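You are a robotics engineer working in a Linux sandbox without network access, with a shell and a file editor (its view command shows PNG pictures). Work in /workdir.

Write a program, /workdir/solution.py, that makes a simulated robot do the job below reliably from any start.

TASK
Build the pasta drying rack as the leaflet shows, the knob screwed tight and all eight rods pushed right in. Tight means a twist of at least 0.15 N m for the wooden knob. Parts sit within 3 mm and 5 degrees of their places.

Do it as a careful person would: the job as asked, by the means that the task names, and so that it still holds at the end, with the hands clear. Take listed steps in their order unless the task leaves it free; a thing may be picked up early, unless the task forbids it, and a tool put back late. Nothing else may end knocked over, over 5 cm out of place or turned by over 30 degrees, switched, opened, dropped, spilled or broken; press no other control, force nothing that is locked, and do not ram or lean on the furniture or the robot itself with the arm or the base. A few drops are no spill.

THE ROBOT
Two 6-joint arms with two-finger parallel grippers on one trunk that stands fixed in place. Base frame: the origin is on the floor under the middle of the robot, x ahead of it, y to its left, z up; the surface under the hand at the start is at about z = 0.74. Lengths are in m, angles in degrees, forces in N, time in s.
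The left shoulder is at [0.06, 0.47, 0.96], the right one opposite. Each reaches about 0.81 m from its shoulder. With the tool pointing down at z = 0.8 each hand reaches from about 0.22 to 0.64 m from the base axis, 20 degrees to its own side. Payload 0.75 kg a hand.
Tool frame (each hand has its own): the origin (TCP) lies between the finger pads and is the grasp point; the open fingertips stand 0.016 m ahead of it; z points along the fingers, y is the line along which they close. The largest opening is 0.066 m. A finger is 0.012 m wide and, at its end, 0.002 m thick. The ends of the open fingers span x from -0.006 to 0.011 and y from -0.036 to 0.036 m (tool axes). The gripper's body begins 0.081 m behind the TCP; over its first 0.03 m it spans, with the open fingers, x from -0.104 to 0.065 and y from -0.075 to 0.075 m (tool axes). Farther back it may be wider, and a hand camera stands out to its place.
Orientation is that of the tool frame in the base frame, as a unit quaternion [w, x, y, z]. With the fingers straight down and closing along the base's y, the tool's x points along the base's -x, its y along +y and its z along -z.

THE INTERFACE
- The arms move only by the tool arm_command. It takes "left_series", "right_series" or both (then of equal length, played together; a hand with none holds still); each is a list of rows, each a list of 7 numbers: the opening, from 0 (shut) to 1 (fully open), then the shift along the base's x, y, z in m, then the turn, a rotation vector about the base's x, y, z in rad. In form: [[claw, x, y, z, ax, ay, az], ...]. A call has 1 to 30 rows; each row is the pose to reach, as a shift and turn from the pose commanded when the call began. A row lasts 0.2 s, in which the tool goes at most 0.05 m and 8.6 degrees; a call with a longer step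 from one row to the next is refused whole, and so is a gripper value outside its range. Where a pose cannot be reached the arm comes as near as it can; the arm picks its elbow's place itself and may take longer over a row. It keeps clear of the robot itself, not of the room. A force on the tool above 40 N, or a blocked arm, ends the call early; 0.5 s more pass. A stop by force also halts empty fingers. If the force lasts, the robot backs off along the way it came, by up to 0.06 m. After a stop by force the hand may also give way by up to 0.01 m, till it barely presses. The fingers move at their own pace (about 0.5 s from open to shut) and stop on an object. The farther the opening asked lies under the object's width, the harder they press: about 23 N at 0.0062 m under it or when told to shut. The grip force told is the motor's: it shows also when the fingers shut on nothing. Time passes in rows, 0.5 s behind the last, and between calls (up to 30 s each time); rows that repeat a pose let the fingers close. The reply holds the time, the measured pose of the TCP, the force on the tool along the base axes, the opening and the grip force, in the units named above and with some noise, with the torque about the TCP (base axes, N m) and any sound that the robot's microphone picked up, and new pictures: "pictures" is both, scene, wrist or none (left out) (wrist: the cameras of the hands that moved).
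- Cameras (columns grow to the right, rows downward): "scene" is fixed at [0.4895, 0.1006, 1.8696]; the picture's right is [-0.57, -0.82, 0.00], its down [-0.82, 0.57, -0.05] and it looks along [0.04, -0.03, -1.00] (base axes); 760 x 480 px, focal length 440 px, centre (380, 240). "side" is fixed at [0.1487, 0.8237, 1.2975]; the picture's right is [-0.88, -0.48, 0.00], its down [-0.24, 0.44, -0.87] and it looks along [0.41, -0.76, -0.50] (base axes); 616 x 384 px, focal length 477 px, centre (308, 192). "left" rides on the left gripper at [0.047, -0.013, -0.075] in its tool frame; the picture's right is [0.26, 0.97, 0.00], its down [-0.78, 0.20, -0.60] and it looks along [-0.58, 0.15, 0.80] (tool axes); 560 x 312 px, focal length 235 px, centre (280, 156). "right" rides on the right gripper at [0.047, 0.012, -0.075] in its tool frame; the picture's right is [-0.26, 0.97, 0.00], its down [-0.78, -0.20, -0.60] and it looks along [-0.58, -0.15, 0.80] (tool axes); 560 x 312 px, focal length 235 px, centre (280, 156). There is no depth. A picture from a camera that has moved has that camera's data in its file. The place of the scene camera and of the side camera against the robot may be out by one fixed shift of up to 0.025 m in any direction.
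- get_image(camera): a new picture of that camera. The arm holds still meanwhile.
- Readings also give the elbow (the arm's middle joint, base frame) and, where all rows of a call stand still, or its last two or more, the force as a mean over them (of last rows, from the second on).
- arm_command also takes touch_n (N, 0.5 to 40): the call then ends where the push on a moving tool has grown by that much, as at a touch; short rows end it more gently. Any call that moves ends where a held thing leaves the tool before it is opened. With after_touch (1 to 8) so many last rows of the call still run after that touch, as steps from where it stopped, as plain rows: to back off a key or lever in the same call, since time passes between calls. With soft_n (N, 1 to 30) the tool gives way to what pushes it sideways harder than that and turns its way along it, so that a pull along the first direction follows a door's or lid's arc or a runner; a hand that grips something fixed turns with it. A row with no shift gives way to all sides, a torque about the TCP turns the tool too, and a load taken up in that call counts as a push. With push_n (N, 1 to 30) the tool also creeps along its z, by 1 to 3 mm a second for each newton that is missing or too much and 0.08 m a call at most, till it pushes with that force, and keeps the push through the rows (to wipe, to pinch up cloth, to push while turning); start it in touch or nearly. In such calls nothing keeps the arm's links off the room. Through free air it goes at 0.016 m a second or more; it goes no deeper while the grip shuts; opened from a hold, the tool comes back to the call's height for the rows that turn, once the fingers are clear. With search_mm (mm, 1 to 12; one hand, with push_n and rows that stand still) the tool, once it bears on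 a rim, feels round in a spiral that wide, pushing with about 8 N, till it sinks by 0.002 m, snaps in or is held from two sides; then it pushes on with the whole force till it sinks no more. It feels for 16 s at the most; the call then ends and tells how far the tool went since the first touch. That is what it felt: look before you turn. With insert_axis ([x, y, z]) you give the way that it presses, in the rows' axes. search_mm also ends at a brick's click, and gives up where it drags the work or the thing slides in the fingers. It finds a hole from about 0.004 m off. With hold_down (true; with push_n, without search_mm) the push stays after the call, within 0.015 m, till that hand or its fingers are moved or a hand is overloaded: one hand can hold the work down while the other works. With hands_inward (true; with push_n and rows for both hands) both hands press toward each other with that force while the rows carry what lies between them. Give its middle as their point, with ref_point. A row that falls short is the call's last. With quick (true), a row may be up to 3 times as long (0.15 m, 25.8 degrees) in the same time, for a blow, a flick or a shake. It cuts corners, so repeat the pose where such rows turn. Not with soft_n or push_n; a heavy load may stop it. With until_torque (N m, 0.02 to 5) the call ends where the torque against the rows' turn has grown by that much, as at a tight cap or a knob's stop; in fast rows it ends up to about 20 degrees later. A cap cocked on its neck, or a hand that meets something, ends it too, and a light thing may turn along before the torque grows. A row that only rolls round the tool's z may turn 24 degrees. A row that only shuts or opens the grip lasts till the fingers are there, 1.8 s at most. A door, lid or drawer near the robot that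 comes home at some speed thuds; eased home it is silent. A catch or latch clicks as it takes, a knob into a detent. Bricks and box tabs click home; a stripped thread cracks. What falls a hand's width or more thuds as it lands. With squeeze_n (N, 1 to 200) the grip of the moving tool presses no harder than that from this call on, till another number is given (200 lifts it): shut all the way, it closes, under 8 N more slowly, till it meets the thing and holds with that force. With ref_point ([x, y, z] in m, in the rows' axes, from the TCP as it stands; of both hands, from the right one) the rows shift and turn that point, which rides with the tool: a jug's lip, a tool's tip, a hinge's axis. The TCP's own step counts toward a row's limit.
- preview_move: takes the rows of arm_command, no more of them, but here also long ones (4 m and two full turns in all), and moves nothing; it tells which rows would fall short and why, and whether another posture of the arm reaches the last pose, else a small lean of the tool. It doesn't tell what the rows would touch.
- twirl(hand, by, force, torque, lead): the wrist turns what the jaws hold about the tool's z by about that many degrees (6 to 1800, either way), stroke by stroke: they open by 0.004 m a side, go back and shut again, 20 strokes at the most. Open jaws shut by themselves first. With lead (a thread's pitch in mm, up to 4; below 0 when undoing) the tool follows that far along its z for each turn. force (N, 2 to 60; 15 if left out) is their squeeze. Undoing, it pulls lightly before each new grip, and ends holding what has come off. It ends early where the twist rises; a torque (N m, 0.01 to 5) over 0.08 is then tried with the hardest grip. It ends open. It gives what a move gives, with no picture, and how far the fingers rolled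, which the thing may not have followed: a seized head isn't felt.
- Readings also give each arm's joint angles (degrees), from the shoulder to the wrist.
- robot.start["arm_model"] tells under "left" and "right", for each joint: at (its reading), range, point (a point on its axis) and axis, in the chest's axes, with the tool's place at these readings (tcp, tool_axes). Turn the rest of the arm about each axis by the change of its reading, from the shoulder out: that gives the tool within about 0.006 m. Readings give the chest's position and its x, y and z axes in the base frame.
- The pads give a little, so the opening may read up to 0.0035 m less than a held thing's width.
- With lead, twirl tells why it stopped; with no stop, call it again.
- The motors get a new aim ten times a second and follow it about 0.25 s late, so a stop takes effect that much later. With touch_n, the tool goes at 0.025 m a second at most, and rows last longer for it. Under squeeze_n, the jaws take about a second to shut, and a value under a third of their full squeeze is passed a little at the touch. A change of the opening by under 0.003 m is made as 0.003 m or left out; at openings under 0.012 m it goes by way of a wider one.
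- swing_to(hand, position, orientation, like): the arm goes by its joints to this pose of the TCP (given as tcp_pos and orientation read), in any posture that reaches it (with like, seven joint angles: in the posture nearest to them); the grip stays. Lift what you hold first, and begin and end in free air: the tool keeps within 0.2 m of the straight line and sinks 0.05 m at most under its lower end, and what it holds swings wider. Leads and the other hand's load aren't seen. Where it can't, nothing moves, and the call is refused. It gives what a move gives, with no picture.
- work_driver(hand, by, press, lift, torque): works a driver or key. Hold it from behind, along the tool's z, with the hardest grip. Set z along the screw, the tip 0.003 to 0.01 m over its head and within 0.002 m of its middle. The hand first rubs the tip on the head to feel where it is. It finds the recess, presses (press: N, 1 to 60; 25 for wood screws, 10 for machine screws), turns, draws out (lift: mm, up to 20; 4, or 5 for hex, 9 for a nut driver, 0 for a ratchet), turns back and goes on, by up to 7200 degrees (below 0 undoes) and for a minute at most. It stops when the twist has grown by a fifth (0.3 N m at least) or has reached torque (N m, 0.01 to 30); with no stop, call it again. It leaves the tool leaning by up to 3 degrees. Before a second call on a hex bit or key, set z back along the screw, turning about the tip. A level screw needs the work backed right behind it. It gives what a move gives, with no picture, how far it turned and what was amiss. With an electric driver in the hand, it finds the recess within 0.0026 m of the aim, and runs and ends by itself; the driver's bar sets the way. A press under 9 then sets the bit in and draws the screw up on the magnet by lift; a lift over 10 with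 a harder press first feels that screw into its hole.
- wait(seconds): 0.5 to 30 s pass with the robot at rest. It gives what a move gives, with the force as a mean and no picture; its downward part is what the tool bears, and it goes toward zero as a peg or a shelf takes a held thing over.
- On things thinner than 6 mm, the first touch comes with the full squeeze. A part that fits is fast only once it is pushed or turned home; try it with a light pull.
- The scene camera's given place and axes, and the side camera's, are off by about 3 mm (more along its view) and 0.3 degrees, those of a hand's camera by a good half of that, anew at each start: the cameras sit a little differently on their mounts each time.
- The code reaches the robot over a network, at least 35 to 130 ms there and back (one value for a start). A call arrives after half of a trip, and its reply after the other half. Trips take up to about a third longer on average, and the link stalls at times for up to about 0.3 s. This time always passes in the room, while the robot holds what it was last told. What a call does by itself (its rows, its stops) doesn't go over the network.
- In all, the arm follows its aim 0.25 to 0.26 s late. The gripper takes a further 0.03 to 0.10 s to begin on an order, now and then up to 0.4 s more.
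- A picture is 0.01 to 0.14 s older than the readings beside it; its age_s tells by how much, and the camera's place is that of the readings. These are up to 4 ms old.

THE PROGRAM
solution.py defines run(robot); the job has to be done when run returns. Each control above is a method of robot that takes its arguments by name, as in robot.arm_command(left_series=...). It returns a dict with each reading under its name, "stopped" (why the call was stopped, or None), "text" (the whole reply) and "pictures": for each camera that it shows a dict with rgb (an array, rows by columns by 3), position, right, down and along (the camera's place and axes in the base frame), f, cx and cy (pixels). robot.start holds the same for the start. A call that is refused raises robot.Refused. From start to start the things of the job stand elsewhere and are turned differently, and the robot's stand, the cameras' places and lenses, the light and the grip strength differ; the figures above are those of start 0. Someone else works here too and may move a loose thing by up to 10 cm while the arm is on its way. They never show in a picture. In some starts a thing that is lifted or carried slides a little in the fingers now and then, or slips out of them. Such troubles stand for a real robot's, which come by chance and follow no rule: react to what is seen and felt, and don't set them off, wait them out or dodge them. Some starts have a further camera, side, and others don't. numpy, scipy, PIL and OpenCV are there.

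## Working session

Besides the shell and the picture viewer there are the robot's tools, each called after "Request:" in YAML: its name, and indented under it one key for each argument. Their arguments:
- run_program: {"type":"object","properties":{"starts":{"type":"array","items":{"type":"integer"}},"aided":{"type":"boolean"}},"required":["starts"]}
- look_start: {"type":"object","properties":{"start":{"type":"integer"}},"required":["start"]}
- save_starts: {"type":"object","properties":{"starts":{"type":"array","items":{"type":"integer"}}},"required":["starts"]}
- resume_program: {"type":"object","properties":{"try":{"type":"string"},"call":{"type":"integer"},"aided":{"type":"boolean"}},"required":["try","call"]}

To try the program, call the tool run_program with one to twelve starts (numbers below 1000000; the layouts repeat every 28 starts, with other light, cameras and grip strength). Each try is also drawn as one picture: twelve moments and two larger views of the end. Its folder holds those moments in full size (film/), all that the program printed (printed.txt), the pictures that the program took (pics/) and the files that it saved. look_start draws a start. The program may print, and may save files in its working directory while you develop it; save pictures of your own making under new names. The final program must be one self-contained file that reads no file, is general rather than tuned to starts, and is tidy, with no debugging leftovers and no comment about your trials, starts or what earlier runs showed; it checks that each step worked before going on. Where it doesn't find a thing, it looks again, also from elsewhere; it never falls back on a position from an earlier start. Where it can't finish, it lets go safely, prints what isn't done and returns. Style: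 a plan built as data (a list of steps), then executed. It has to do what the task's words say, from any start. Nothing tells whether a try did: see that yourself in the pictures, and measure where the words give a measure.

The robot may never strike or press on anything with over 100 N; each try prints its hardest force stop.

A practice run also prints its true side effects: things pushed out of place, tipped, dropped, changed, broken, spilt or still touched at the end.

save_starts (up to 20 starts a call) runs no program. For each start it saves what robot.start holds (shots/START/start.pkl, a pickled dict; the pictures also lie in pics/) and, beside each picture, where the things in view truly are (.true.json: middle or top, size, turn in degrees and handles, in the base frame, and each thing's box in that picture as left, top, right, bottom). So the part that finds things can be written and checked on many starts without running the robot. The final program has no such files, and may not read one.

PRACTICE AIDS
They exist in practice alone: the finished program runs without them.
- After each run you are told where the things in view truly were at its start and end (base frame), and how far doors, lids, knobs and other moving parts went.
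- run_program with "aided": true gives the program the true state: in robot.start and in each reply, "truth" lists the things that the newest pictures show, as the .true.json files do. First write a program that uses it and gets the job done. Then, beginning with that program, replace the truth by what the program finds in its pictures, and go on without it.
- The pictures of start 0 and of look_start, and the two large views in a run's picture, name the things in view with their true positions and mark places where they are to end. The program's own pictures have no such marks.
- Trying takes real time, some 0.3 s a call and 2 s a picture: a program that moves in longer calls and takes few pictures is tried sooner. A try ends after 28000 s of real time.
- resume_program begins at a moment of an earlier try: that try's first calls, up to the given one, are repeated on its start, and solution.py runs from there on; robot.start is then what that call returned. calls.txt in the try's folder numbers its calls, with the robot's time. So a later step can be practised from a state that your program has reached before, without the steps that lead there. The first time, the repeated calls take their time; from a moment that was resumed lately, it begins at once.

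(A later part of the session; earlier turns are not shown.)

```bash
cd /workdir; cat dev/src/00_base.py dev/src/10_arm.py
```

```text
import itertools

import cv2
import numpy as np
from scipy.spatial.transform import Rotation

DEG = np.pi / 180
EX, EY, UP = np.eye(3)
HANDS = ("left", "right")


class Trouble(Exception):
    """A step did not work."""


# ---------------------------------------------------------------- geometry

def rx(a):
    c, s = np.cos(a), np.sin(a)
    return np.array([[1, 0, 0], [0, c, -s], [0, s, c]])


def ry(a):
    c, s = np.cos(a), np.sin(a)
    return np.array([[c, 0, s], [0, 1, 0], [-s, 0, c]])


def rz(a):
    c, s = np.cos(a), np.sin(a)
    return np.array([[c, -s, 0], [s, c, 0], [0, 0, 1]])


def norm(v):
    return float(np.linalg.norm(v))


def unit(v):
    v = np.asarray(v, float)
    return v / np.maximum(np.linalg.norm(v, axis=-1, keepdims=True), 1e-12)


def turn(vector):
    return cv2.Rodrigues(np.asarray(vector, float))[0]


def rotvec(rot):
    return Rotation.from_matrix(rot).as_rotvec()


def wrap(angle, period=2 * np.pi):
    return (angle + period / 2) % period - period / 2


def heading(v):
    return float(np.arctan2(v[1], v[0]))


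def skew(v):
    return np.array([[0, -v[2], v[1]], [v[2], 0, -v[0]], [-v[1], v[0], 0]])


class Pose:
    """A place p and axes R."""

    def __init__(self, p=(0, 0, 0), R=None):
        self.p = np.array(p, float)
        self.R = np.eye(3) if R is None else np.array(R, float)

    def __matmul__(self, other):
        return Pose(self.p + self.R @ other.p, self.R @ other.R)

    def __call__(self, points):
        return np.asarray(points, float) @ self.R.T + self.p

    def local(self, points):
        return (np.asarray(points, float) - self.p) @ self.R

    def inv(self):
        return Pose(-self.p @ self.R, self.R.T)

    def shifted(self, shift):
        return Pose(self.p + shift, self.R)

    def nudged(self, step):
        """Shifted and turned along its own axes."""
        return self @ Pose(step[:3], turn(step[3:]))

    def step_to(self, other):
        return np.r_[self.local(other.p), rotvec(self.R.T @ other.R)]

    def towards(self, other, share):
        return self.nudged(self.step_to(other) * share)

    @property
    def yaw(self):
        return heading(self.R[:, 0])

    @property
    def lean(self):
        return float(np.arccos(np.clip(self.R[2, 2], -1, 1)))


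def tool_axes(azimuth, tilt, roll=0.0):
    """Fingers tilted from straight down towards the azimuth; roll 0 has the camera below."""
    return rz(azimuth) @ ry(np.pi - tilt) @ rz(roll)


# ---------------------------------------------------------------- the arms

MOVING_JOINTS = [0, 1, 3, 4, 5, 6]
FULL_OPENING = 0.066


class Chain:
    """Kinematics of one arm, from the robot's own arm model."""

    def __init__(self, start, hand):
        model = start["arm_model"][hand]
        points = np.array(model["point"]) + np.round(start["chest position"], 3)
        self.shoulder = points[1]
        self.sense = model["axis"][0][2]
        upper = points[3] - points[1]
        self.upper = norm(upper)
        self.fore = norm(points[5] - points[3])
        self.hand = norm(np.array(model["tcp"]) - model["point"][5])
        self.crook = np.arcsin(upper[:2] @ rz(self.sense * model["at"][0] * DEG)[:2, 0] / self.upper)
        self.crook -= model["at"][1] * DEG
        self.low, self.high = np.array(model["range"])[MOVING_JOINTS].T * DEG

    def frames(self, q):
        """The tool's pose, a point on each joint's axis, and the axes."""
        waist = rz(self.sense * q[0])
        elbow = self.shoulder + waist @ ry(q[1] + self.crook)[:, 2] * self.upper
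        fore = waist @ ry(q[1] + q[2])
        wrist = elbow + fore[:, 2] * self.fore
        rolled = fore @ rz(self.sense * q[3])
        R = rolled @ ry(q[4]) @ rz(self.sense * q[5])
        points = np.array([self.shoulder, self.shoulder, elbow, wrist, wrist, wrist])
        axes = np.array([self.sense * UP, waist[:, 1], waist[:, 1], self.sense * fore[:, 2],
                         rolled[:, 1], self.sense * R[:, 2]])
        return Pose(wrist + R[:, 2] * self.hand, R), points, axes

    def pose(self, q):
        return self.frames(q)[0]

    def jacobian(self, q, point):
        _, points, axes = self.frames(q)
        return np.hstack([np.cross(axes, point - points), axes]).T

    def postures(self, pose, margin=0.0):
        """All joint angles that reach the pose."""
        wrist = pose.p - pose.R[:, 2] * self.hand - self.shoulder
        reach = norm(wrist)
        if not 0.1 < reach < self.upper + self.fore - 0.002:
            return []
        azimuth = heading(wrist)
        slope = np.arccos(wrist[2] / reach)
        upper = slope - np.arccos((self.upper ** 2 + reach ** 2 - self.fore ** 2) / (2 * self.upper * reach))
        fore = slope + np.arccos((self.fore ** 2 + reach ** 2 - self.upper ** 2) / (2 * self.fore * reach))
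        M = (rz(azimuth) @ ry(fore)).T @ pose.R
        found = []
        for flip in (1, -1):
            q = np.array([self.sense * azimuth, upper - self.crook, fore - upper + self.crook,
                          self.sense * np.arctan2(flip * M[1, 2], flip * M[0, 2]),
                          flip * np.arccos(np.clip(M[2, 2], -1, 1)),
                          self.sense * np.arctan2(flip * M[2, 1], -flip * M[2, 0])])
            if np.all(q > self.low + margin) and np.all(q < self.high - margin):
                found.append(q)
        return found

    def nearest(self, pose, near):
        found = self.postures(pose)
        return min(found, key=lambda q: np.abs(q - near).max()) if found else None

    def slack(self, q):
        """How far each joint sags under the arm's weight, and half the width of its friction band."""
        pose, points, axes = self.frames(q)
        centres = np.array([0.3 * points[1] + 0.7 * points[2], (points[2] + points[3]) / 2,
                            points[3] + 0.09 * pose.R[:, 2]])
        weights = np.outer([7.8, 6.9, 8.8], -UP)
        shoulder = np.cross(centres - points[1], weights).sum(0) @ axes[1]
        elbow = np.cross(centres[1:] - points[2], weights[1:]).sum(0) @ axes[2]
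        sag = np.array([0, 0.19 * shoulder, 0.09 * elbow, 0, 0.05, 0])
        band = np.array([0.13, 0.5 + 0.08 * abs(shoulder), 0.38, 0.25, 0.17, 0.3])
        return sag * DEG, band * DEG


class Arm:
    """One arm, moved in true coordinates: its joints' zero errors, sag and friction are allowed for."""

    def __init__(self, link, hand):
        self.link, self.name = link, hand
        self.chain = Chain(link.reading, hand)
        self.zero = np.zeros(6)
        self.shift = np.zeros(3)
        self.trim = {1: np.zeros(6), -1: np.zeros(6)}
        self.command = self.read_pose()
        self.grip = 1.0
        self.aim = self.q

    def read(self, what):
        return np.array(self.link.reading[f"{self.name}_{what}"], float)

    def read_q(self):
        q = self.read("joint angles")[MOVING_JOINTS] * DEG
        place = self.read("tcp_pos")
        J = self.chain.jacobian(q, place)[:3]
        return q + J.T @ np.linalg.solve(J @ J.T + 0.01 * np.eye(3), place - self.chain.pose(q).p)

    def read_pose(self):
        return self.chain.pose(self.read_q())

    @property
    def q(self):
        return self.read_q() + self.zero

    @property
    def pose(self):
        return self.chain.pose(self.q).shifted(self.shift)

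    @property
    def target(self):
        return self.chain.pose(self.aim).shifted(self.shift)

    @property
    def opening(self):
        return float(self.read("opening"))

    def solve(self, pose, near=None):
        q = self.chain.nearest(pose.shifted(-self.shift), self.aim if near is None else near)
        if q is None:
            raise Trouble(f"the {self.name} hand cannot reach there")
        return q

    def lead(self, q, way):
        """The joint command that brings the joints to q when they come in the given directions."""
        sag, band = self.chain.slack(q)
        trim = np.where(way > 0, self.trim[1], np.where(way < 0, self.trim[-1], (self.trim[1] + self.trim[-1]) / 2))
        return q - self.zero - sag + way * band + trim

    def send(self, commands, **options):
        """Plays joint commands as rows, in as many calls as they need."""
        poses = [self.chain.pose(q) for q in commands]
        rows, last = [], self.command
        for pose in poses:
            step = last.step_to(pose)
            count = int(max(norm(step[:3]) / 0.048, norm(step[3:]) / (8.3 * DEG))) + 1
            rows += [last.towards(pose, (i + 1) / count) for i in range(count)]
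            last = pose
        while rows:
            part, rows = rows[:30], rows[30:]
            series = [[self.grip, *(pose.p - self.command.p), *rotvec(pose.R @ self.command.R.T)] for pose in part]
            reply = self.link.call("arm_command", **{self.name + "_series": np.array(series).tolist()}, **options)
            self.command = part[-1]
            if reply["stopped"]:
                self.command, self.aim = self.read_pose(), self.q
                return reply["stopped"]
        return None

    def follow(self, path, free=True, **options):
        """Goes through the true joint angles of the path and comes to rest inside the friction band."""
        commands, way, last = [], np.zeros(6), self.q if free else self.aim
        for q in path:
            way = np.where(np.abs(q - last) > 0.03 * DEG, np.sign(q - last), way)
            commands.append(self.lead(q, way))
            last = q
        self.aim = path[-1]
        stop = self.send(commands + commands[-1:] * 2 + [self.lead(self.aim, np.zeros(6))], **options)
        if free and not stop:
            miss = np.clip(self.aim - self.q, -0.5 * DEG, 0.5 * DEG)
            for side in (1, -1):
                self.trim[side] += 0.6 * miss * (way == side)
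                self.trim[side] = np.clip(self.trim[side], -1.0 * DEG, 1.0 * DEG)
        return stop

    def line(self, pose, pace=0.02, start=None):
        """Joint angles along the straight way to the pose."""
        q = self.aim if start is None else start
        begin = self.chain.pose(q).shifted(self.shift)
        step = begin.step_to(pose)
        count = int(max(norm(step[:3]) / pace, norm(step[3:]) / (pace * 5))) + 1
        path = []
        for i in range(count):
            q = self.solve(begin.towards(pose, (i + 1) / count), q)
            path.append(q)
        return path

    def glide(self, pose, pace=0.02, free=True, **options):
        return self.follow(self.line(pose, pace), free, **options)

    def settle(self, pose, within=0.0005, tries=5):
        """Glides to the pose and corrects what the readings show to be left."""
        for _ in range(tries):
            self.glide(pose)
            if norm(self.pose.p - pose.p) < within:
                break

    def set_opening(self, width, **options):
        self.grip = float(np.clip(width / FULL_OPENING, 0, 1))
        row = [self.grip, 0, 0, 0, 0, 0, 0]
        return self.link.call("arm_command", **{self.name + "_series": [row] * 2}, **options)

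    def swing(self, q):
        """Goes by the joints to the true angles q."""
        command = self.lead(q, np.zeros(6))
        pose = self.chain.pose(command)
        x, y, z, w = Rotation.from_matrix(pose.R).as_quat().tolist()
        like = np.insert(command / DEG, 2, 0.0).tolist()
        reply = self.link.call("swing_to", hand=self.name, position=pose.p.tolist(), orientation=[w, x, y, z], like=like)
        self.command, self.aim = pose, q
        return reply["stopped"]


class Link:
    """The robot, with its newest readings."""

    def __init__(self, robot):
        self.robot = robot
        self.reading = dict(robot.start)

    def call(self, control, **arguments):
        try:
            reply = getattr(self.robot, control)(**arguments)
        except self.robot.Refused as refusal:
            raise Trouble(f"{control} was refused: {refusal}") from None
        self.reading.update(reply)
        return reply
```

```bash
cd /workdir; cat dev/src/20_shapes.py dev/src/30_fit.py
```

```text
# ---------------------------------------------------------------- what the parts look like

class Shape:
    """Edges, round outlines and solid boxes of a thing, in its own axes."""

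    def __init__(self):
        self.edges, self.barrels, self.balls, self.solids = [], [], [], []

    def line(self, a, b, face, other_face):
        self.edges.append([a, b, face, other_face])
        return self

    def box(self, hx, hy, low, high, at=Pose(), bottom=True):
        corners = [(hx, hy), (-hx, hy), (-hx, -hy), (hx, -hy)]
        sides = np.array([EY, -EX, -EY, EX]) @ at.R.T
        up = at.R[:, 2]
        for i, (a, b) in enumerate(zip(corners, corners[1:] + corners[:1])):
            self.line(at((*a, high)), at((*b, high)), sides[i], up)
            self.line(at((*a, low)), at((*a, high)), sides[i], sides[i - 1])
            if bottom:
                self.line(at((*a, low)), at((*b, low)), sides[i], -up)
        self.solids.append((at @ Pose((0, 0, (low + high) / 2)), np.array([hx, hy, (high - low) / 2])))
        return self

    def rim(self, at, radius, corners=12, flank=False):
        """A polygon round the z of 'at', seen from the side that z points to."""
        angles = (np.arange(corners + 1) + 0.5) * 2 * np.pi / corners
        reach = radius / np.cos(np.pi / corners)
        points = at(np.c_[np.cos(angles), np.sin(angles), 0 * angles] * reach)
            self.line(a, b, at.R[:, 2], unit(a + b - 2 * at.p) if flank else at.R[:, 2])
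        return self

    def barrel(self, radius, low, high, at=Pose(), ends=(True, True)):
        self.barrels.append((at, radius, low, high))
        for end, wanted in zip((Pose((0, 0, low), rx(np.pi)), Pose((0, 0, high))), ends):
            if wanted:
                self.rim(at @ end, radius, flank=True)
        self.solids.append((at @ Pose((0, 0, (low + high) / 2)), np.array([0.7 * radius, 0.7 * radius, (high - low) / 2])))
        return self

    def ball(self, radius, middle, low, high):
        self.balls.append((radius, middle, low, high))
        self.solids.append((Pose((0, 0, middle)), np.full(3, 0.57 * radius)))
        return self

    def outline(self, eye, gap):
        """Points on the edges that face the eye, 'gap' radians apart, with their directions and edge numbers."""
        lines = np.array(self.edges, float).reshape(-1, 4, 3)
        sight = unit(eye - lines[:, 0])
        facing = np.maximum((sight * lines[:, 2]).sum(1), (sight * lines[:, 3]).sum(1)) > 0.04
        ends = [lines[facing, :2]]
        for at, radius, low, high in self.barrels:
            seen = at.local(eye)
            if norm(seen[:2]) > 1.5 * radius:
                for side in (1, -1):
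                    foot = rz(heading(seen) + side * np.arccos(radius / norm(seen[:2])))[:, 0] * radius
                    ends.append(at([foot + low * UP, foot + high * UP])[None])
        for radius, middle, low, high in self.balls:
            way = eye - middle * UP
            u = unit(np.cross(way, UP + 0.01 * EX))
            angles = np.linspace(0, 2 * np.pi, 37)[:, None]
            ring = np.cos(angles) * u + np.sin(angles) * np.cross(unit(way), u)
            share = radius / norm(way)
            ring = middle * UP + radius * (ring * np.sqrt(1 - share ** 2) + unit(way) * share)
            pairs = np.stack([ring[:-1], ring[1:]], 1)
            ends.append(pairs[(pairs[..., 2].min(1) > low) & (pairs[..., 2].max(1) < high)])
        a, b = np.concatenate(ends).transpose(1, 0, 2)
        sight = eye - (a + b) / 2
        span = np.linalg.norm(np.cross(b - a, sight), axis=1) / (sight ** 2).sum(1)
        counts = np.clip(span / gap, 1, 60).astype(int) * (span > gap / 5)
        edge = np.repeat(np.arange(len(a)), counts)
        share = (np.arange(len(edge)) - (np.cumsum(counts) - counts)[edge] + 0.5) / counts[edge]
        return a[edge] + (b - a)[edge] * share[:, None], unit(b - a)[edge], counts[edge]


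FOOT_HALF, FOOT_HEIGHT, SOCKET_HALF, SOCKET_DEPTH = 0.075, 0.024, 0.0095, 0.02
POST_HALF, TENON_HALF, NECK_HALF = 0.012, 0.009, 0.008
POST_SHOULDER, POST_TOP, STUD_TOP, STUD_RADIUS = 0.165, 0.239, 0.251, 0.003
HOLDER_HALF, HOLDER_HEIGHT = 0.04, 0.03
HUB_HALF, HUB_HEIGHT, BORE_HALF, ROD_HOLE = 0.03, 0.026, 0.0085, 0.0065
SPACER_HALF, SPACER_HEIGHT = 0.014, 0.022
KNOB_RADIUS, KNOB_MIDDLE, KNOB_HEIGHT, KNOB_NECK = 0.016, 0.018, 0.031, 0.010
ROD_RADIUS, ROD_LENGTH, ROD_REST_HEIGHT, ROD_PITCH = 0.006, 0.17, 0.02, 0.04


def hub_shape(bore_turn):
    shape = Shape().box(HUB_HALF, HUB_HALF, 0, HUB_HEIGHT)
    shape.rim(Pose((0, 0, HUB_HEIGHT), rz(bore_turn)), BORE_HALF, 4)
    shape.rim(Pose((0, 0, 0), rz(bore_turn) @ rx(np.pi)), BORE_HALF, 4)
    for i in range(4):
        shape.rim(rod_hole(i), ROD_HOLE)
    return shape


def rod_hole(i):
    """The mouth of a hub's i-th hole, with z pointing out of it."""
    return Pose(R=rz(i * np.pi / 2)) @ Pose((HUB_HALF, 0, HUB_HEIGHT / 2), ry(np.pi / 2))


def finger_shape(opening):
    """The finger edges that the hand's own camera sees against the room."""
    shape = Shape()
    lines = np.array([[(5.8, 1.9, 23.2), (12.7, 14.7, -9.2)], [(3.7, 1.65, 20.85), (-1.7, 1.55, 20.55)],
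                      [(-3.4, 1.4, 22.2), (-16.1, 4.7, -14.9)]]) / 1000
    for side, (a, b) in itertools.product((1, -1), lines + opening / 2 * EY):
        shape.line(a * (1, side, 1), b * (1, side, 1), -UP, -UP)
    return shape


FINGER_HULLS = [
    np.array([(7, 0.5, 23), (-5.5, 0.5, 23), (7, 3, 23), (-5.5, 3, 23), (20, 27, -40), (20, 5, -40),
              (-24, 6, -40), (-24, 27, -40), (-34, 6, -70), (-34, 27, -70)]) / 1000,
    np.array([(x, y, z) for x, z in ((20, -36), (24.5, -44), (24.5, -51), (21, -58), (15, -70), (0, -70))
              for y in (6, 28)]) / 1000]

SHAPES = {
    "foot": Shape().box(FOOT_HALF, FOOT_HALF, 0, FOOT_HEIGHT).rim(Pose((0, 0, FOOT_HEIGHT)), SOCKET_HALF, 4),
    "holder": Shape().box(HOLDER_HALF, HOLDER_HALF, 0, HOLDER_HEIGHT),
    "post": Shape().box(TENON_HALF, TENON_HALF, -0.019, 0).box(POST_HALF, POST_HALF, 0, POST_SHOULDER)
                   .box(NECK_HALF, NECK_HALF, POST_SHOULDER, POST_TOP)
                   .barrel(STUD_RADIUS, POST_TOP, STUD_TOP, ends=(False, False)),
    "pale hub": hub_shape(0),
    "dark hub": hub_shape(np.pi / 4),
    "spacer": Shape().box(SPACER_HALF, SPACER_HALF, 0, SPACER_HEIGHT).rim(Pose((0, 0, SPACER_HEIGHT)), BORE_HALF, 4)
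                     .rim(Pose(R=rx(np.pi)), BORE_HALF, 4),
    "knob": Shape().ball(KNOB_RADIUS, KNOB_MIDDLE, 0.007, 0.03).barrel(KNOB_NECK, 0, 0.006, ends=(True, False)),
    "rod": Shape().barrel(ROD_RADIUS, -ROD_LENGTH / 2, ROD_LENGTH / 2),
}


# ---------------------------------------------------------------- fitting shapes to pictures

class Unknown:
    """Numbers to be found, each with the spread that is expected of it."""

    def __init__(self, spread):
        self.spread = np.maximum(np.array(spread, float), 1e-7)
        self.value = np.zeros(len(self.spread))
        self.doubt = np.diag(self.spread ** 2)


def spread(across, along, tip, spin):
    """Spread of a pose: shifts across and along its z in mm, turns across and about its z in degrees."""
    return np.r_[np.array([across, across, along]) / 1000, np.array([tip, tip, spin]) * DEG]


def carried(offset):
    """Turns a small step of a pose into the step of what is fixed to it at this offset."""
    return np.block([[offset.R.T, -offset.R.T @ skew(offset.p)], [np.zeros((3, 3)), offset.R.T]])


class Guess:
    """A pose that depends on unknowns, and on the pose of a parent if it has one."""

    def __init__(self, base, own=None, parent=None, terms=()):
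        self.base, self.parent = base, parent
        self.own = None if own is None else Unknown(own)
        self.terms = list(terms) + ([] if own is None else [(self.own, np.eye(6))])

    def relative(self):
        return self.base.nudged(sum((M @ unknown.value for unknown, M in self.terms), np.zeros(6)))

    def pose(self):
        return self.relative() if self.parent is None else self.parent.pose() @ self.relative()

    def dependence(self):
        if self.parent is None:
            return self.terms
        return self.terms + [(unknown, carried(self.relative()) @ M) for unknown, M in self.parent.dependence()]


def hidden(eye, points, solids):
    """Which points lie behind or in one of the boxes."""
    blocked = np.zeros(len(points), bool)
    for at, half in solids:
        start, way = at.local(eye), (points - eye) @ at.R
        way = np.where(np.abs(way) < 1e-9, 1e-9, way)
        near, far = (0.0003 - half - start) / way, (half - 0.0003 - start) / way
        enter, leave = np.minimum(near, far).max(1), np.maximum(near, far).min(1)
        blocked |= (enter < leave) & (enter < 1) & (enter > 0)
    return blocked


class View:
    """One picture and the pose of its camera."""

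    def __init__(self, picture, camera):
        self.image = cv2.GaussianBlur(picture["rgb"].astype(np.float32), (0, 0), 0.7)
        self.f = picture["f"]
        self.centre = np.array([picture["cx"], picture["cy"]]) - 0.5
        self.camera = camera
        self.clear = np.zeros(self.image.shape[:2], np.uint8)
        self.clear[3:-3, 3:-3] = 1
        self.solids, self.hands, self.maps = [], {}, {}
        dx, dy = (cv2.Sobel(self.image, cv2.CV_32F, *order, scale=0.125) for order in ((1, 0), (0, 1)))
        self.tensor = [cv2.GaussianBlur((a * b).sum(2), (0, 0), 0.8) for a, b in ((dx, dx), (dx, dy), (dy, dy))]
        self.grain = max(2.0, 1.3 * float(np.sqrt(np.median(self.tensor[0] + self.tensor[2]))))

    def project(self, points, camera=None):
        seen = (camera or self.camera).local(points)
        return seen[..., :2] / np.maximum(seen[..., 2:], 1e-3) * self.f + self.centre

    def rays(self, pixels):
        pixels = np.atleast_2d(pixels)
        return np.c_[(pixels - self.centre) / self.f, np.ones(len(pixels))] @ self.camera.R.T

    def shows(self, pixels):
        rows, columns = self.clear.shape
        return self.clear[np.clip(pixels[..., 1] + 0.5, 0, rows - 1).astype(int),
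                          np.clip(pixels[..., 0] + 0.5, 0, columns - 1).astype(int)] > 0

    def mask_fingers(self, tool, opening):
        covered = np.zeros_like(self.clear)
        for hull, side in itertools.product(FINGER_HULLS, (1, -1)):
            pixels = self.project(tool((hull + opening / 2 * EY) * (1, side, 1)))
            cv2.fillConvexPoly(covered, cv2.convexHull(np.round(pixels).astype(np.int32)), 1)
        self.clear &= 1 - cv2.dilate(covered, np.ones((5, 5), np.uint8))

    def edge_map(self, reach):
        """For eight directions, how near each pixel is to an edge across that direction."""
        if reach not in self.maps:
            xx, xy, yy = self.tensor
            layers = []
            for angle in np.arange(8) * np.pi / 8:
                lead = np.maximum(np.cos(2 * angle) * (xx - yy) + np.sin(2 * angle) * 2 * xy - 0.6 * (xx + yy), 0) * 2.5
                layer = (lead / (lead + (2 * self.grain) ** 2) * self.clear).astype(np.float32)
                if reach > 1:
                    layer = cv2.dilate(cv2.blur(layer, (3, 3)), np.ones((reach | 1, reach | 1), np.uint8))
                    layer = cv2.GaussianBlur(layer, (0, 0), reach / 2.5)
                layer = np.where(self.clear > 0, layer, 0.6 * layer + 0.15)
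                layers.append(layer.astype(np.float16))
            self.maps[reach] = np.array(layers)
        return self.maps[reach]

    def find_edges(self, pixels, normals, reach):
        """How far along each normal the likeliest edge lies, and how clear it is."""
        steps = np.arange(-reach - 1, reach + 1.01, 0.5)
        along = normals[:, ::-1] * (1, -1)
        profile = 0
        for offset in (-1.5, 0, 1.5):
            grid = ((pixels + offset * along)[:, None] + normals[:, None] * steps[:, None]).astype(np.float32)
            profile = profile + cv2.remap(self.image, grid[..., 0], grid[..., 1], cv2.INTER_LINEAR,
                                          borderMode=cv2.BORDER_REPLICATE) / 3
        slope = np.linalg.norm(profile[:, 2:] - profile[:, :-2], axis=2)
        before, here, after = slope[:, :-2], slope[:, 1:-1], slope[:, 2:]
        clarity = here ** 2 / (here ** 2 + (1.5 * self.grain) ** 2) * ((here >= before) & (here > after))
        k = (clarity * here ** 0.25 * np.exp(-0.5 * (steps[2:-2] / (0.6 * reach)) ** 2)).argmax(1)
        pick = np.arange(len(k)), k
        bend = np.minimum(before[pick] - 2 * here[pick] + after[pick], -1e-6)
        distance = steps[2:-2][k] + np.clip(0.25 * (before[pick] - after[pick]) / bend, -0.5, 0.5)
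        return distance, clarity[pick] * self.shows(pixels + normals * distance[:, None])


class Fit:
    """Finds the unknowns for which the shapes' edges lie on the pictures' edges.

    Each sighting is (view, guess of its camera, [(name, shape, guess of its pose), ...]).
    """

    def __init__(self, sightings):
        self.sightings = sightings
        self.slots, size = {}, 0
        for _, camera, bodies in sightings:
            for guess in [camera] + [body[2] for body in bodies]:
                for unknown, _ in guess.dependence():
                    if unknown not in self.slots:
                        self.slots[unknown] = slice(size, size + len(unknown.spread))
                        size += len(unknown.spread)
        self.spread = np.concatenate([unknown.spread for unknown in self.slots])
        self.random = np.random.default_rng(0)
        self.match, self.seen, self.score = {}, {}, 0.0

    def get(self):
        return np.concatenate([unknown.value for unknown in self.slots]) / self.spread

    def put(self, x):
        for unknown, slot in self.slots.items():
            unknown.value = x[slot] * unknown.spread

    def samples(self, view, camera, bodies, gap):
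        """Visible edge points: pixels, normals, their change with the unknowns, body names, points per edge."""
        eye = camera.pose()
        poses = [guess.pose() for _, _, guess in bodies]
        solids = view.solids + [(pose @ at, half) for pose, body in zip(poses, bodies) for at, half in body[1].solids]
        found = []
        for (name, shape, guess), pose in zip(bodies, poses):
            local, ways, counts = shape.outline(pose.local(eye.p), gap / view.f)
            points = pose(local)
            keep = (eye.local(points)[:, 2] > 0.015) & view.shows(view.project(points, eye))
            keep[keep] = ~hidden(eye.p, points[keep], solids)
            local, ways, counts, seen = local[keep], ways[keep], counts[keep], eye.local(points[keep])
            lens = np.zeros((len(seen), 2, 3))
            lens[:, 0, 0] = lens[:, 1, 1] = 1
            lens[:, :, 2] = -seen[:, :2] / seen[:, 2:]
            lens *= view.f / seen[:, 2, None, None]
            moved = lens @ (eye.R.T @ pose.R)
            by_body = np.concatenate([moved, np.cross(local[:, None], moved)], 2)
            by_camera = -np.concatenate([lens, np.cross(seen[:, None], lens)], 2)
            J = np.zeros((len(seen), 2, len(self.spread)))
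            for change, source in ((by_body, guess), (by_camera, camera)):
                for unknown, M in source.dependence():
                    J[..., self.slots[unknown]] += change @ (M * unknown.spread)
            normals = unit(np.einsum("nij,nj->ni", moved, ways))[:, ::-1] * (1, -1)
            found.append((view.project(points[keep], eye), normals, J, np.full(len(seen), name), counts))
        return [np.concatenate(column) for column in zip(*found)]

    def refine(self, reaches=(4, 3, 2, 2)):
        x = self.get()
        for reach in reaches:
            rows = []
            for view, camera, bodies in self.sightings:
                pixels, normals, J, names, counts = self.samples(view, camera, bodies, 3)
                if len(pixels):
                    rows.append((*view.find_edges(pixels, normals, reach), np.einsum("ni,nij->nj", normals, J), names, counts))
            if not rows:
                self.match, self.seen, self.score = {}, {}, -np.inf
                return self
            distance, clarity, J, names, counts = (np.concatenate(column) for column in zip(*rows))
            step, width = np.zeros(len(x)), reach / 3.5
            for _ in range(6):
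                weight = clarity ** 2 / (1 + ((distance - J @ step) / width) ** 2) ** 2 / (0.4 * width ** 2 + 0.02 * counts)
                H = J.T @ (J * weight[:, None]) + np.eye(len(x))
                step = np.linalg.solve(H, J.T @ (weight * distance) - x)
            x = x + step
            self.put(x)
        agree = clarity * np.exp(-0.5 * ((distance - J @ step) / 0.7) ** 2)
        self.match = {name: float(agree[names == name].mean()) for name in set(names)}
        self.seen = {name: float(agree[names == name].sum()) for name in set(names)}
        self.score = float((agree - 0.25).sum() - x @ x / 2)
        doubt = np.linalg.inv(H) * np.outer(self.spread, self.spread)
        for unknown, slot in self.slots.items():
            unknown.doubt = doubt[slot, slot]
        return self

    def candidates(self, count):
        """A few different values of the unknowns that suit the pictures, by a narrowing random search."""
        x0 = self.get()
        parts = [(view, *self.samples(view, camera, bodies, 5)[:3]) for view, camera, bodies in self.sightings]
        parts = [part for part in parts if len(part[1])]
        if not parts:
            return []
        J = np.concatenate([np.einsum("ni,nij->nj", part[2], part[3]) for part in parts])
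        gains, axes = np.linalg.eigh(J.T @ J / len(J))
        gains = np.sqrt(np.maximum(gains, 1e-9))
        swarm = self.random.normal(size=(2500, len(x0))) * self.random.uniform(0.3, 1.3, (2500, 1))
        for reach in [r for r in (16, 8, 4) if r < gains[-1]] + [4, 2, 2, 1]:
            score = -(swarm ** 2).sum(1) / 2
            for view, pixels, normals, slope in parts:
                layers = view.edge_map(reach)
                moved = pixels + 0.5 + ((swarm - x0) @ slope.reshape(-1, len(x0)).T).reshape(len(swarm), -1, 2)
                layer = np.round(np.arctan2(normals[:, 1], normals[:, 0]) / (np.pi / 8)).astype(int) % 8
                score += layers[layer, np.clip(moved[..., 1], 0, layers.shape[1] - 1).astype(int),
                                np.clip(moved[..., 0], 0, layers.shape[2] - 1).astype(int)].sum(1, dtype=np.float32)
            swarm, best = swarm[np.argsort(-score)[:400]], []
            while len(swarm) and len(best) < 24:
                best.append(swarm[0])
                swarm = swarm[np.linalg.norm((swarm - swarm[0]) @ axes * gains, axis=1) > 0.6 * reach + 0.6]
            best = np.array(best)
            jitter = self.random.normal(size=(1200, len(x0))) * np.minimum(0.5, 0.4 * reach / gains) @ axes.T
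            swarm = np.vstack([best, best[(len(best) * self.random.random(1200) ** 2).astype(int)] + jitter])
        return list(best[:count])

    def search(self, count=4):
        results = []
        for x in [self.get()] + self.candidates(count):
            self.put(x)
            results.append((self.refine((4, 2.5, 2)).score, self.get()))
        self.put(max(results, key=lambda result: result[0])[1])
        return self.refine((2, 2))
```

```bash
cd /workdir; cat dev/src/40_world.py dev/devlog.py dev/load.py dev/t2.py dev/t3.py dev/e4.py
```

```text
# ---------------------------------------------------------------- what the robot knows of the room

def span(x, y, z):
    """A box from its limits in mm."""
    limits = np.array([sorted(x), sorted(y), sorted(z)]) / 1000
    return Pose(limits.mean(1)), (limits[:, 1] - limits[:, 0]) / 2


HAND_BODY = [span((-27, 27), (-76, 76), (-108, -78)), span((-33, 33), (-35, 35), (-215, -108)),
             span((-108, -52), (-24, 24), (-150, -96)), span((-52, -27), (-15, 15), (-150, -112)),
             span((27, 66), (-25, 25), (-104, -72))]
FINGER = [((-25, 25), (5, 29), (-78, -30)), ((-18, 17), (1, 22), (-30, -8)), ((-12, 12), (0, 14), (-8, 8)),
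          ((-8, 8), (0, 8), (8, 21))]


def finger_boxes(opening):
    return [span(x, side * (np.array(y) + opening * 500), z) for side in (1, -1) for x, y, z in FINGER]


def limb(a, b, half):
    z = unit(b - a)
    y = unit(np.cross(UP + 0.01 * EY, z))
    return Pose((a + b) / 2, np.c_[np.cross(y, z), y, z]), np.array([half, half, norm(b - a) / 2 + 0.02])


def arm_boxes(arm, q, opening):
    """Boxes round the upper arm, the forearm, the hand's body and its fingers."""
    tool, points, _ = arm.chain.frames(q)
    tool, points = tool.shifted(arm.shift), points + arm.shift
    return [limb(points[1], points[2], 0.05), limb(points[2], points[3], 0.038)] + \
           [(tool @ at, half) for at, half in HAND_BODY + finger_boxes(opening)]


def camera_pose(picture):
    U, _, V = np.linalg.svd(np.array([picture["right"], picture["down"], picture["along"]], float).T)
    return Pose(picture["position"], U @ V)


def shape_of(name):
    return SHAPES[name.rstrip("0123456789 ")]


class Shot:
    """A picture with the joint readings of its moment."""

    def __init__(self, world, name, picture):
        self.name, self.picture = name, picture
        self.joints = {hand: arm.read_q() for hand, arm in world.arms.items()}
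        self.openings = {hand: arm.opening for hand, arm in world.arms.items()}
        if name in HANDS:
            chain, q = world.arms[name].chain, self.joints[name]
            tool, read = camera_pose(picture) @ world.told_mounts[name].inv(), chain.pose(q)
            J = chain.jacobian(q, read.p)
            miss = np.r_[tool.p - read.p, rotvec(tool.R @ read.R.T)]
            self.joints[name] = q + J.T @ np.linalg.solve(J @ J.T + 1e-4 * np.eye(6), miss)


class World:
    """Where the cameras and the things are."""

    def __init__(self, link):
        self.link = link
        self.arms = {hand: Arm(link, hand) for hand in HANDS}
        pictures = link.reading["pictures"]
        self.told_mounts = {hand: arm.read_pose().inv() @ camera_pose(pictures[hand]) for hand, arm in self.arms.items()}
        self.mounts = dict(self.told_mounts)
        self.overhead = camera_pose(pictures["scene"])
        self.table = 0.74
        self.things = {}
        self.held = {hand: None for hand in HANDS}

    def shoot(self, name):
        return Shot(self, name, self.link.call("get_image", camera=name)["pictures"][name])

    def view(self, shot):
        """The shot as the present calibration explains it."""
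        joints = {hand: shot.joints[hand] + arm.zero for hand, arm in self.arms.items()}
        tools = {hand: arm.chain.pose(joints[hand]).shifted(arm.shift) for hand, arm in self.arms.items()}
        view = View(shot.picture, tools[shot.name] @ self.mounts[shot.name] if shot.name in HANDS else self.overhead)
        view.name, view.hands, view.joints = shot.name, tools, joints
        for hand, arm in self.arms.items():
            if hand == shot.name:
                view.mask_fingers(tools[hand], shot.openings[hand])
            else:
                view.solids += arm_boxes(arm, joints[hand], shot.openings[hand])
        return view

    def look(self, name):
        return self.view(self.shoot(name))

    def calibrate_mount(self, hand, shots):
        """Finds the hand camera's place from the fingers in its pictures."""
        mount = Guess(self.mounts[hand], spread(1.6, 3.0, 0.17, 0.17))
        sightings = [(View(shot.picture, mount.base), mount, [("fingers", finger_shape(shot.openings[hand]), Guess(Pose()))])
                     for shot in shots]
        fit = Fit(sightings).search()
        if fit.match.get("fingers", 0) > 0.4:
            self.mounts[hand] = mount.pose()
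        return fit


# ---- development logging (not part of the final program)
import pickle, time, traceback
np.set_printoptions(precision=2, suppress=True, linewidth=200)
LOG = []
_TXT = []
def note(*a):
    _TXT.append(f"[{len(LOG)-1}] " + " ".join(str(x) for x in a))
class Recorder:
    def __init__(s, robot):
        s._r = robot; s.start = robot.start; s.Refused = robot.Refused
        LOG.append(('start', {}, s._slim(robot.start)))
    def _slim(s, r):
        r = dict(r)
        r['pictures'] = {k: {**{a: b for a, b in v.items() if a != 'rgb'}, 'png': cv2.imencode('.webp', v['rgb'], [cv2.IMWRITE_WEBP_QUALITY, 97])[1].tobytes()} for k, v in r.get('pictures', {}).items()}
        return r
    def __getattr__(s, name):
        def f(**k):
            r = getattr(s._r, name)(**k); LOG.append((name, k, s._slim(r)))
            if r.get('stopped'): note('STOP', name, r['stopped'])
            return r
        return f
def save_log(extra=None):
    pickle.dump(LOG, open('log.pkl', 'wb')); open('notes.txt', 'w').write("\n".join(_TXT) + "\n")
    if extra is not None: pickle.dump(extra, open('extra.pkl', 'wb'))
import glob,sys
for _f in sorted(glob.glob('/workdir/dev/src/*.py')): exec(compile(open(_f).read(),_f,'exec'))
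import pickle,time,json
np.set_printoptions(precision=2,suppress=True,linewidth=200)
def note(*a): print(*a)
def dec(p):
    if 'rgb' not in p: p['rgb']=cv2.imdecode(np.frombuffer(p['png'],np.uint8),1)
    return p
def draw(fit,i=0,sc=2,crop=None):
    view,camera,bodies=fit.sightings[i]
    px,n,*_=fit.samples(view,camera,bodies,3)
    im=cv2.resize(view.image.clip(0,255).astype(np.uint8)[...,::-1],None,fx=sc,fy=sc,interpolation=cv2.INTER_CUBIC)
    if len(px):
        d,c=view.find_edges(px,n,2)
        for p,dd,cc in zip(px,d,c):
            cv2.circle(im,tuple(np.round((p+.5)*sc-.5).astype(int)),0 if sc<2 else 1,(0,255,0) if cc>.4 and abs(dd)<.8 else (255,0,255),-1)
        if crop:
            m=np.clip((px.mean(0)*sc-np.array(crop)/2),0,np.array(im.shape[1::-1])-crop).astype(int); im=im[m[1]:m[1]+crop[1],m[0]:m[0]+crop[0]]
    elif crop: im=im[:crop[1],:crop[0]]
    return im
def sheet(ims,cols,out='/workdir/pics/m1.png'):
    h=max(i.shape[0] for i in ims);w=max(i.shape[1] for i in ims);S=np.zeros((h*((len(ims)+cols-1)//cols),w*cols,3),np.uint8)
    for k,i in enumerate(ims): S[k//cols*h:k//cols*h+i.shape[0],k%cols*w:k%cols*w+i.shape[1]]=i
    cv2.imwrite(out,S)
from load import *
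class Lk:
    def __init__(s,st): s.reading=dict(st)
def truth_pose(t):
    n=t['name']; p=np.array(t['centre']); R=rz(t['yaw']*DEG)
    if n=='rod': return 'rod',Pose(p,R@rx(np.pi/2))
    n={'marble foot':'foot','square post':'post','green spacer':'spacer','wooden knob':'knob','post holder':'holder'}.get(n,n)
    p[2]=.77 if n=='post' else .74
    return n,Pose(p,R)
def truth_things(T):
    out={};k=0
    for t in T:
        if t['name']=='rod rest': continue
        n,P=truth_pose(t)
        if n=='rod': n=f'rod {k}';k+=1
        out[n]=P
    out['holder']=out['post'].shifted(-.03*UP); return out
if __name__=='__main__':
  ims=[]
  for s in (23,0,26):
    log=pickle.load(open(f'runs/006_start{s}/log.pkl','rb')); lk=Lk(log[0][2]); W=World(lk); T=truth_things(log[0][2]['truth'])
    shots={h:[] for h in HANDS}
    for n,k,r in log:
        lk.reading.update(r)
        if n=='get_image' and k['camera'] in HANDS: shots[k['camera']].append(Shot(W,k['camera'],r['pictures'][k['camera']]))
    res={}
    for h in HANDS:
        t0=time.time(); f=W.calibrate_mount(h,shots[h][:3]); m0=W.told_mounts[h]; print(s,h,f.match,(W.mounts[h].p-m0.p)*1e3,time.time()-t0)
        arm=W.arms[h]; arm.zero=pickle.load(open('dev/cal2.pkl','rb'))[s,h,0][:6]*DEG
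        if (s,h)==(26,'right'): arm.zero=np.array([.5,0,0,-1.8,.3,4.5])*DEG
        out=[]
        for sh in shots[h]:
            v=W.view(sh); cam=Guess(v.camera,spread(3,3,.7,.7))
            f=Fit([(v,cam,[(n,shape_of(n),Guess(P)) for n,P in T.items()])]).search()
            out.append((sh,cam.pose(),cam.own.doubt))
            if s==23 and len(ims)<6 and len(out)%7==2: ims.append(draw(f,0,1.4))
        print(np.array([np.r_[W.view(sh).camera.step_to(c)] for sh,c,_ in out]).std(0)*np.r_[[1e3]*3,[1/DEG]*3],time.time()-t0)
        res[h]=out
    pickle.dump((res,W.mounts,{h:W.arms[h].zero for h in HANDS}),open(f'/tmp/cal{s}.pkl','wb'))
  sheet(ims,2)
from t2 import *
import kin0
exec(open('dev/cal1.py').read().split("def frames")[1].join(["def frames",""]).split("def basis")[0].replace('def frames','def frames_').replace('frames(h','frames_(h').replace('SG[','kin0.SG[').replace('SH[','kin0.SH[').replace('OFF','kin0.OFF').replace('L1','kin0.L1').replace('L2','kin0.L2'))
import os
for s in (23,0,26):
    log=pickle.load(open(f'runs/006_start{s}/log.pkl','rb')); lk=Lk(log[0][2]); W=World(lk); T=truth_things(log[0][2]['truth'])
    res,W.mounts,Z=pickle.load(open(f'/tmp/cal{s}.pkl','rb'))
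    for h in HANDS: W.arms[h].zero=Z[h]
    if not os.path.exists(f'/tmp/b{s}.pkl'):
        G={n:Guess(P,spread(.5,.02,.01,.4) if 'rod' not in n else [.0005,.0003,.0007,.002,.006,1e-6]) for n,P in T.items()}
        S=[(W.view(sh),Guess(c,spread(3,3,.7,.7)),[(n,shape_of(n),g) for n,g in G.items()]) for h in HANDS for sh,c,_ in res[h]]
        f=Fit(S).refine((3,2,2,2))
        print(s,{str(k):round(v,2) for k,v in f.match.items()})
        pickle.dump([(c.pose(),c.own.doubt) for v,c,b in S],open(f'/tmp/b{s}.pkl','wb'))
    B=pickle.load(open(f'/tmp/b{s}.pkl','rb'))
    for hi,h in enumerate(HANDS):
        arm=W.arms[h]; rows=[]; prev=None
        sw=[(k,log[i+1][2]) for i,(n,k,r) in enumerate(log) if n=='swing_to' and k['hand']==h and i+1<len(log) and log[i+1][0]=='wait']
        for (sh,_,_),(c,C),(k,r) in zip(res[h],B[hi*22:],sw):
            q=sh.joints[h]+arm.zero; tool,P,A=arm.chain.frames(q); cam=tool@W.mounts[h]
            RT=np.kron(np.eye(2),cam.R.T); J=RT@arm.chain.jacobian(q,cam.p)*DEG
            qc=arm.chain.nearest(Pose(k['position'],kin0.q2R(k['orientation'])),q)
            if qc is None: qc=sh.joints[h]
            sag,band=arm.chain.slack(q); e=np.clip((sh.joints[h]-qc-sag)/band,-1,1)
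            t=grav(h,q); z=lambda v:RT@np.r_[v,0,0,0]*1e-3
            terms=dict(zero=J*3,mount=np.diag(spread(.6,.6,.2,.2)),shift=RT[:,:3]*.004,flex=(J*t)[:,1:]*[.1,.2,.7,.7,.7],
              link=np.c_[z(unit(P[2]-P[1])),z(unit(P[3]-P[2])),z(tool.R[:,2])]*2,gain=J*(q-[.8,.6,1.3,0,1,0])*.5,lash=J*e*.3,glash=(J*np.tanh(t/.03))[:,3:]*.4)
            rows.append((cam.step_to(c),C+np.diag(spread(.15,.15,.04,.04)**2),terms))
        y=np.concatenate([r[0] for r in rows]); from scipy.linalg import block_diag; C=block_diag(*[r[1] for r in rows]); line=f'{s} {h:5}'
        for extra in ([],['shift'],['flex'],['link'],['gain'],['lash'],['glash'],['shift','flex','link','gain','lash','glash']):
            M=np.vstack([np.hstack([r[2][k] for k in ['zero','mount']+extra]) for r in rows]); K=C+M@M.T; a=np.linalg.solve(K,y)
            line+=f" | {'+'.join(extra)[:6]} {y@a+np.linalg.slogdet(K)[1]-np.linalg.slogdet(C)[1]:.0f}"
            if not extra or len(extra)>1:
                e=(y-M@(M.T@a)).reshape(-1,6); line+=' '+str(np.sqrt((e**2).mean(0))*np.r_[[1e3]*3,[1/DEG]*3])
        print(line); x=M.T@a; print('      shift',x[12:15]*4,'flex',x[15:20]*[.1,.2,.7,.7,.7],'link',x[20:23]*2,'gain',x[23:29]*.5,'lash',x[29:35]*.3,'glash',x[35:]*.4)
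def run(robot):
    t0=time.time(); link=Link(Recorder(robot)); A={h:Arm(link,h) for h in HANDS}; rng=np.random.default_rng(0)
    try:
        L,R=A['left'],A['right']
        note(vars(L.chain))
        L.swing(L.solve(Pose([.30,.45,1.05],tool_axes(0,40*DEG))))
        for a in (R,L):
            s=a.chain.sense
            a.swing(a.solve(Pose([.42,.012-.035*s,.80],tool_axes(s*50*DEG,5*DEG))))
            for w in (.066,.055,.044,.033,.022,.011,0):
                a.set_opening(w,pictures='wrist'); note(a.name,w,a.opening)
            a.set_opening(.066)
            for base in (Pose([.45,.0,1.0],tool_axes(s*25*DEG,30*DEG)),Pose([.5,0,.9],tool_axes(s*40*DEG,80*DEG,s*160*DEG))):
                a.glide(a.target.shifted([0,0,max(0,.92-a.target.p[2])]))
                a.swing(min(a.chain.postures(base),key=lambda q:abs(q[3])))
                for i in range(6):
                    T=base.shifted(rng.normal(0,[.01,.003,.001][i%3],3)); out=[]
                    for k in range(4):
                        a.glide(T); out.append((a.pose.p-T.p)*1e3)
                    note(a.name,*[np.round(o,1) for o in out],np.round(T.step_to(a.pose)[3:]/DEG,1))
                note(a.trim[1]/DEG,a.trim[-1]/DEG)
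                link.call('wait',seconds=5); note('after wait',(a.pose.p-T.p)*1e3)
            a.swing(a.solve(Pose([.30,-s*.45,1.05],tool_axes(0,40*DEG)),np.zeros(6)))
    finally:
        note('real',time.time()-t0,'sim',link.reading['time_s']); save_log()
```

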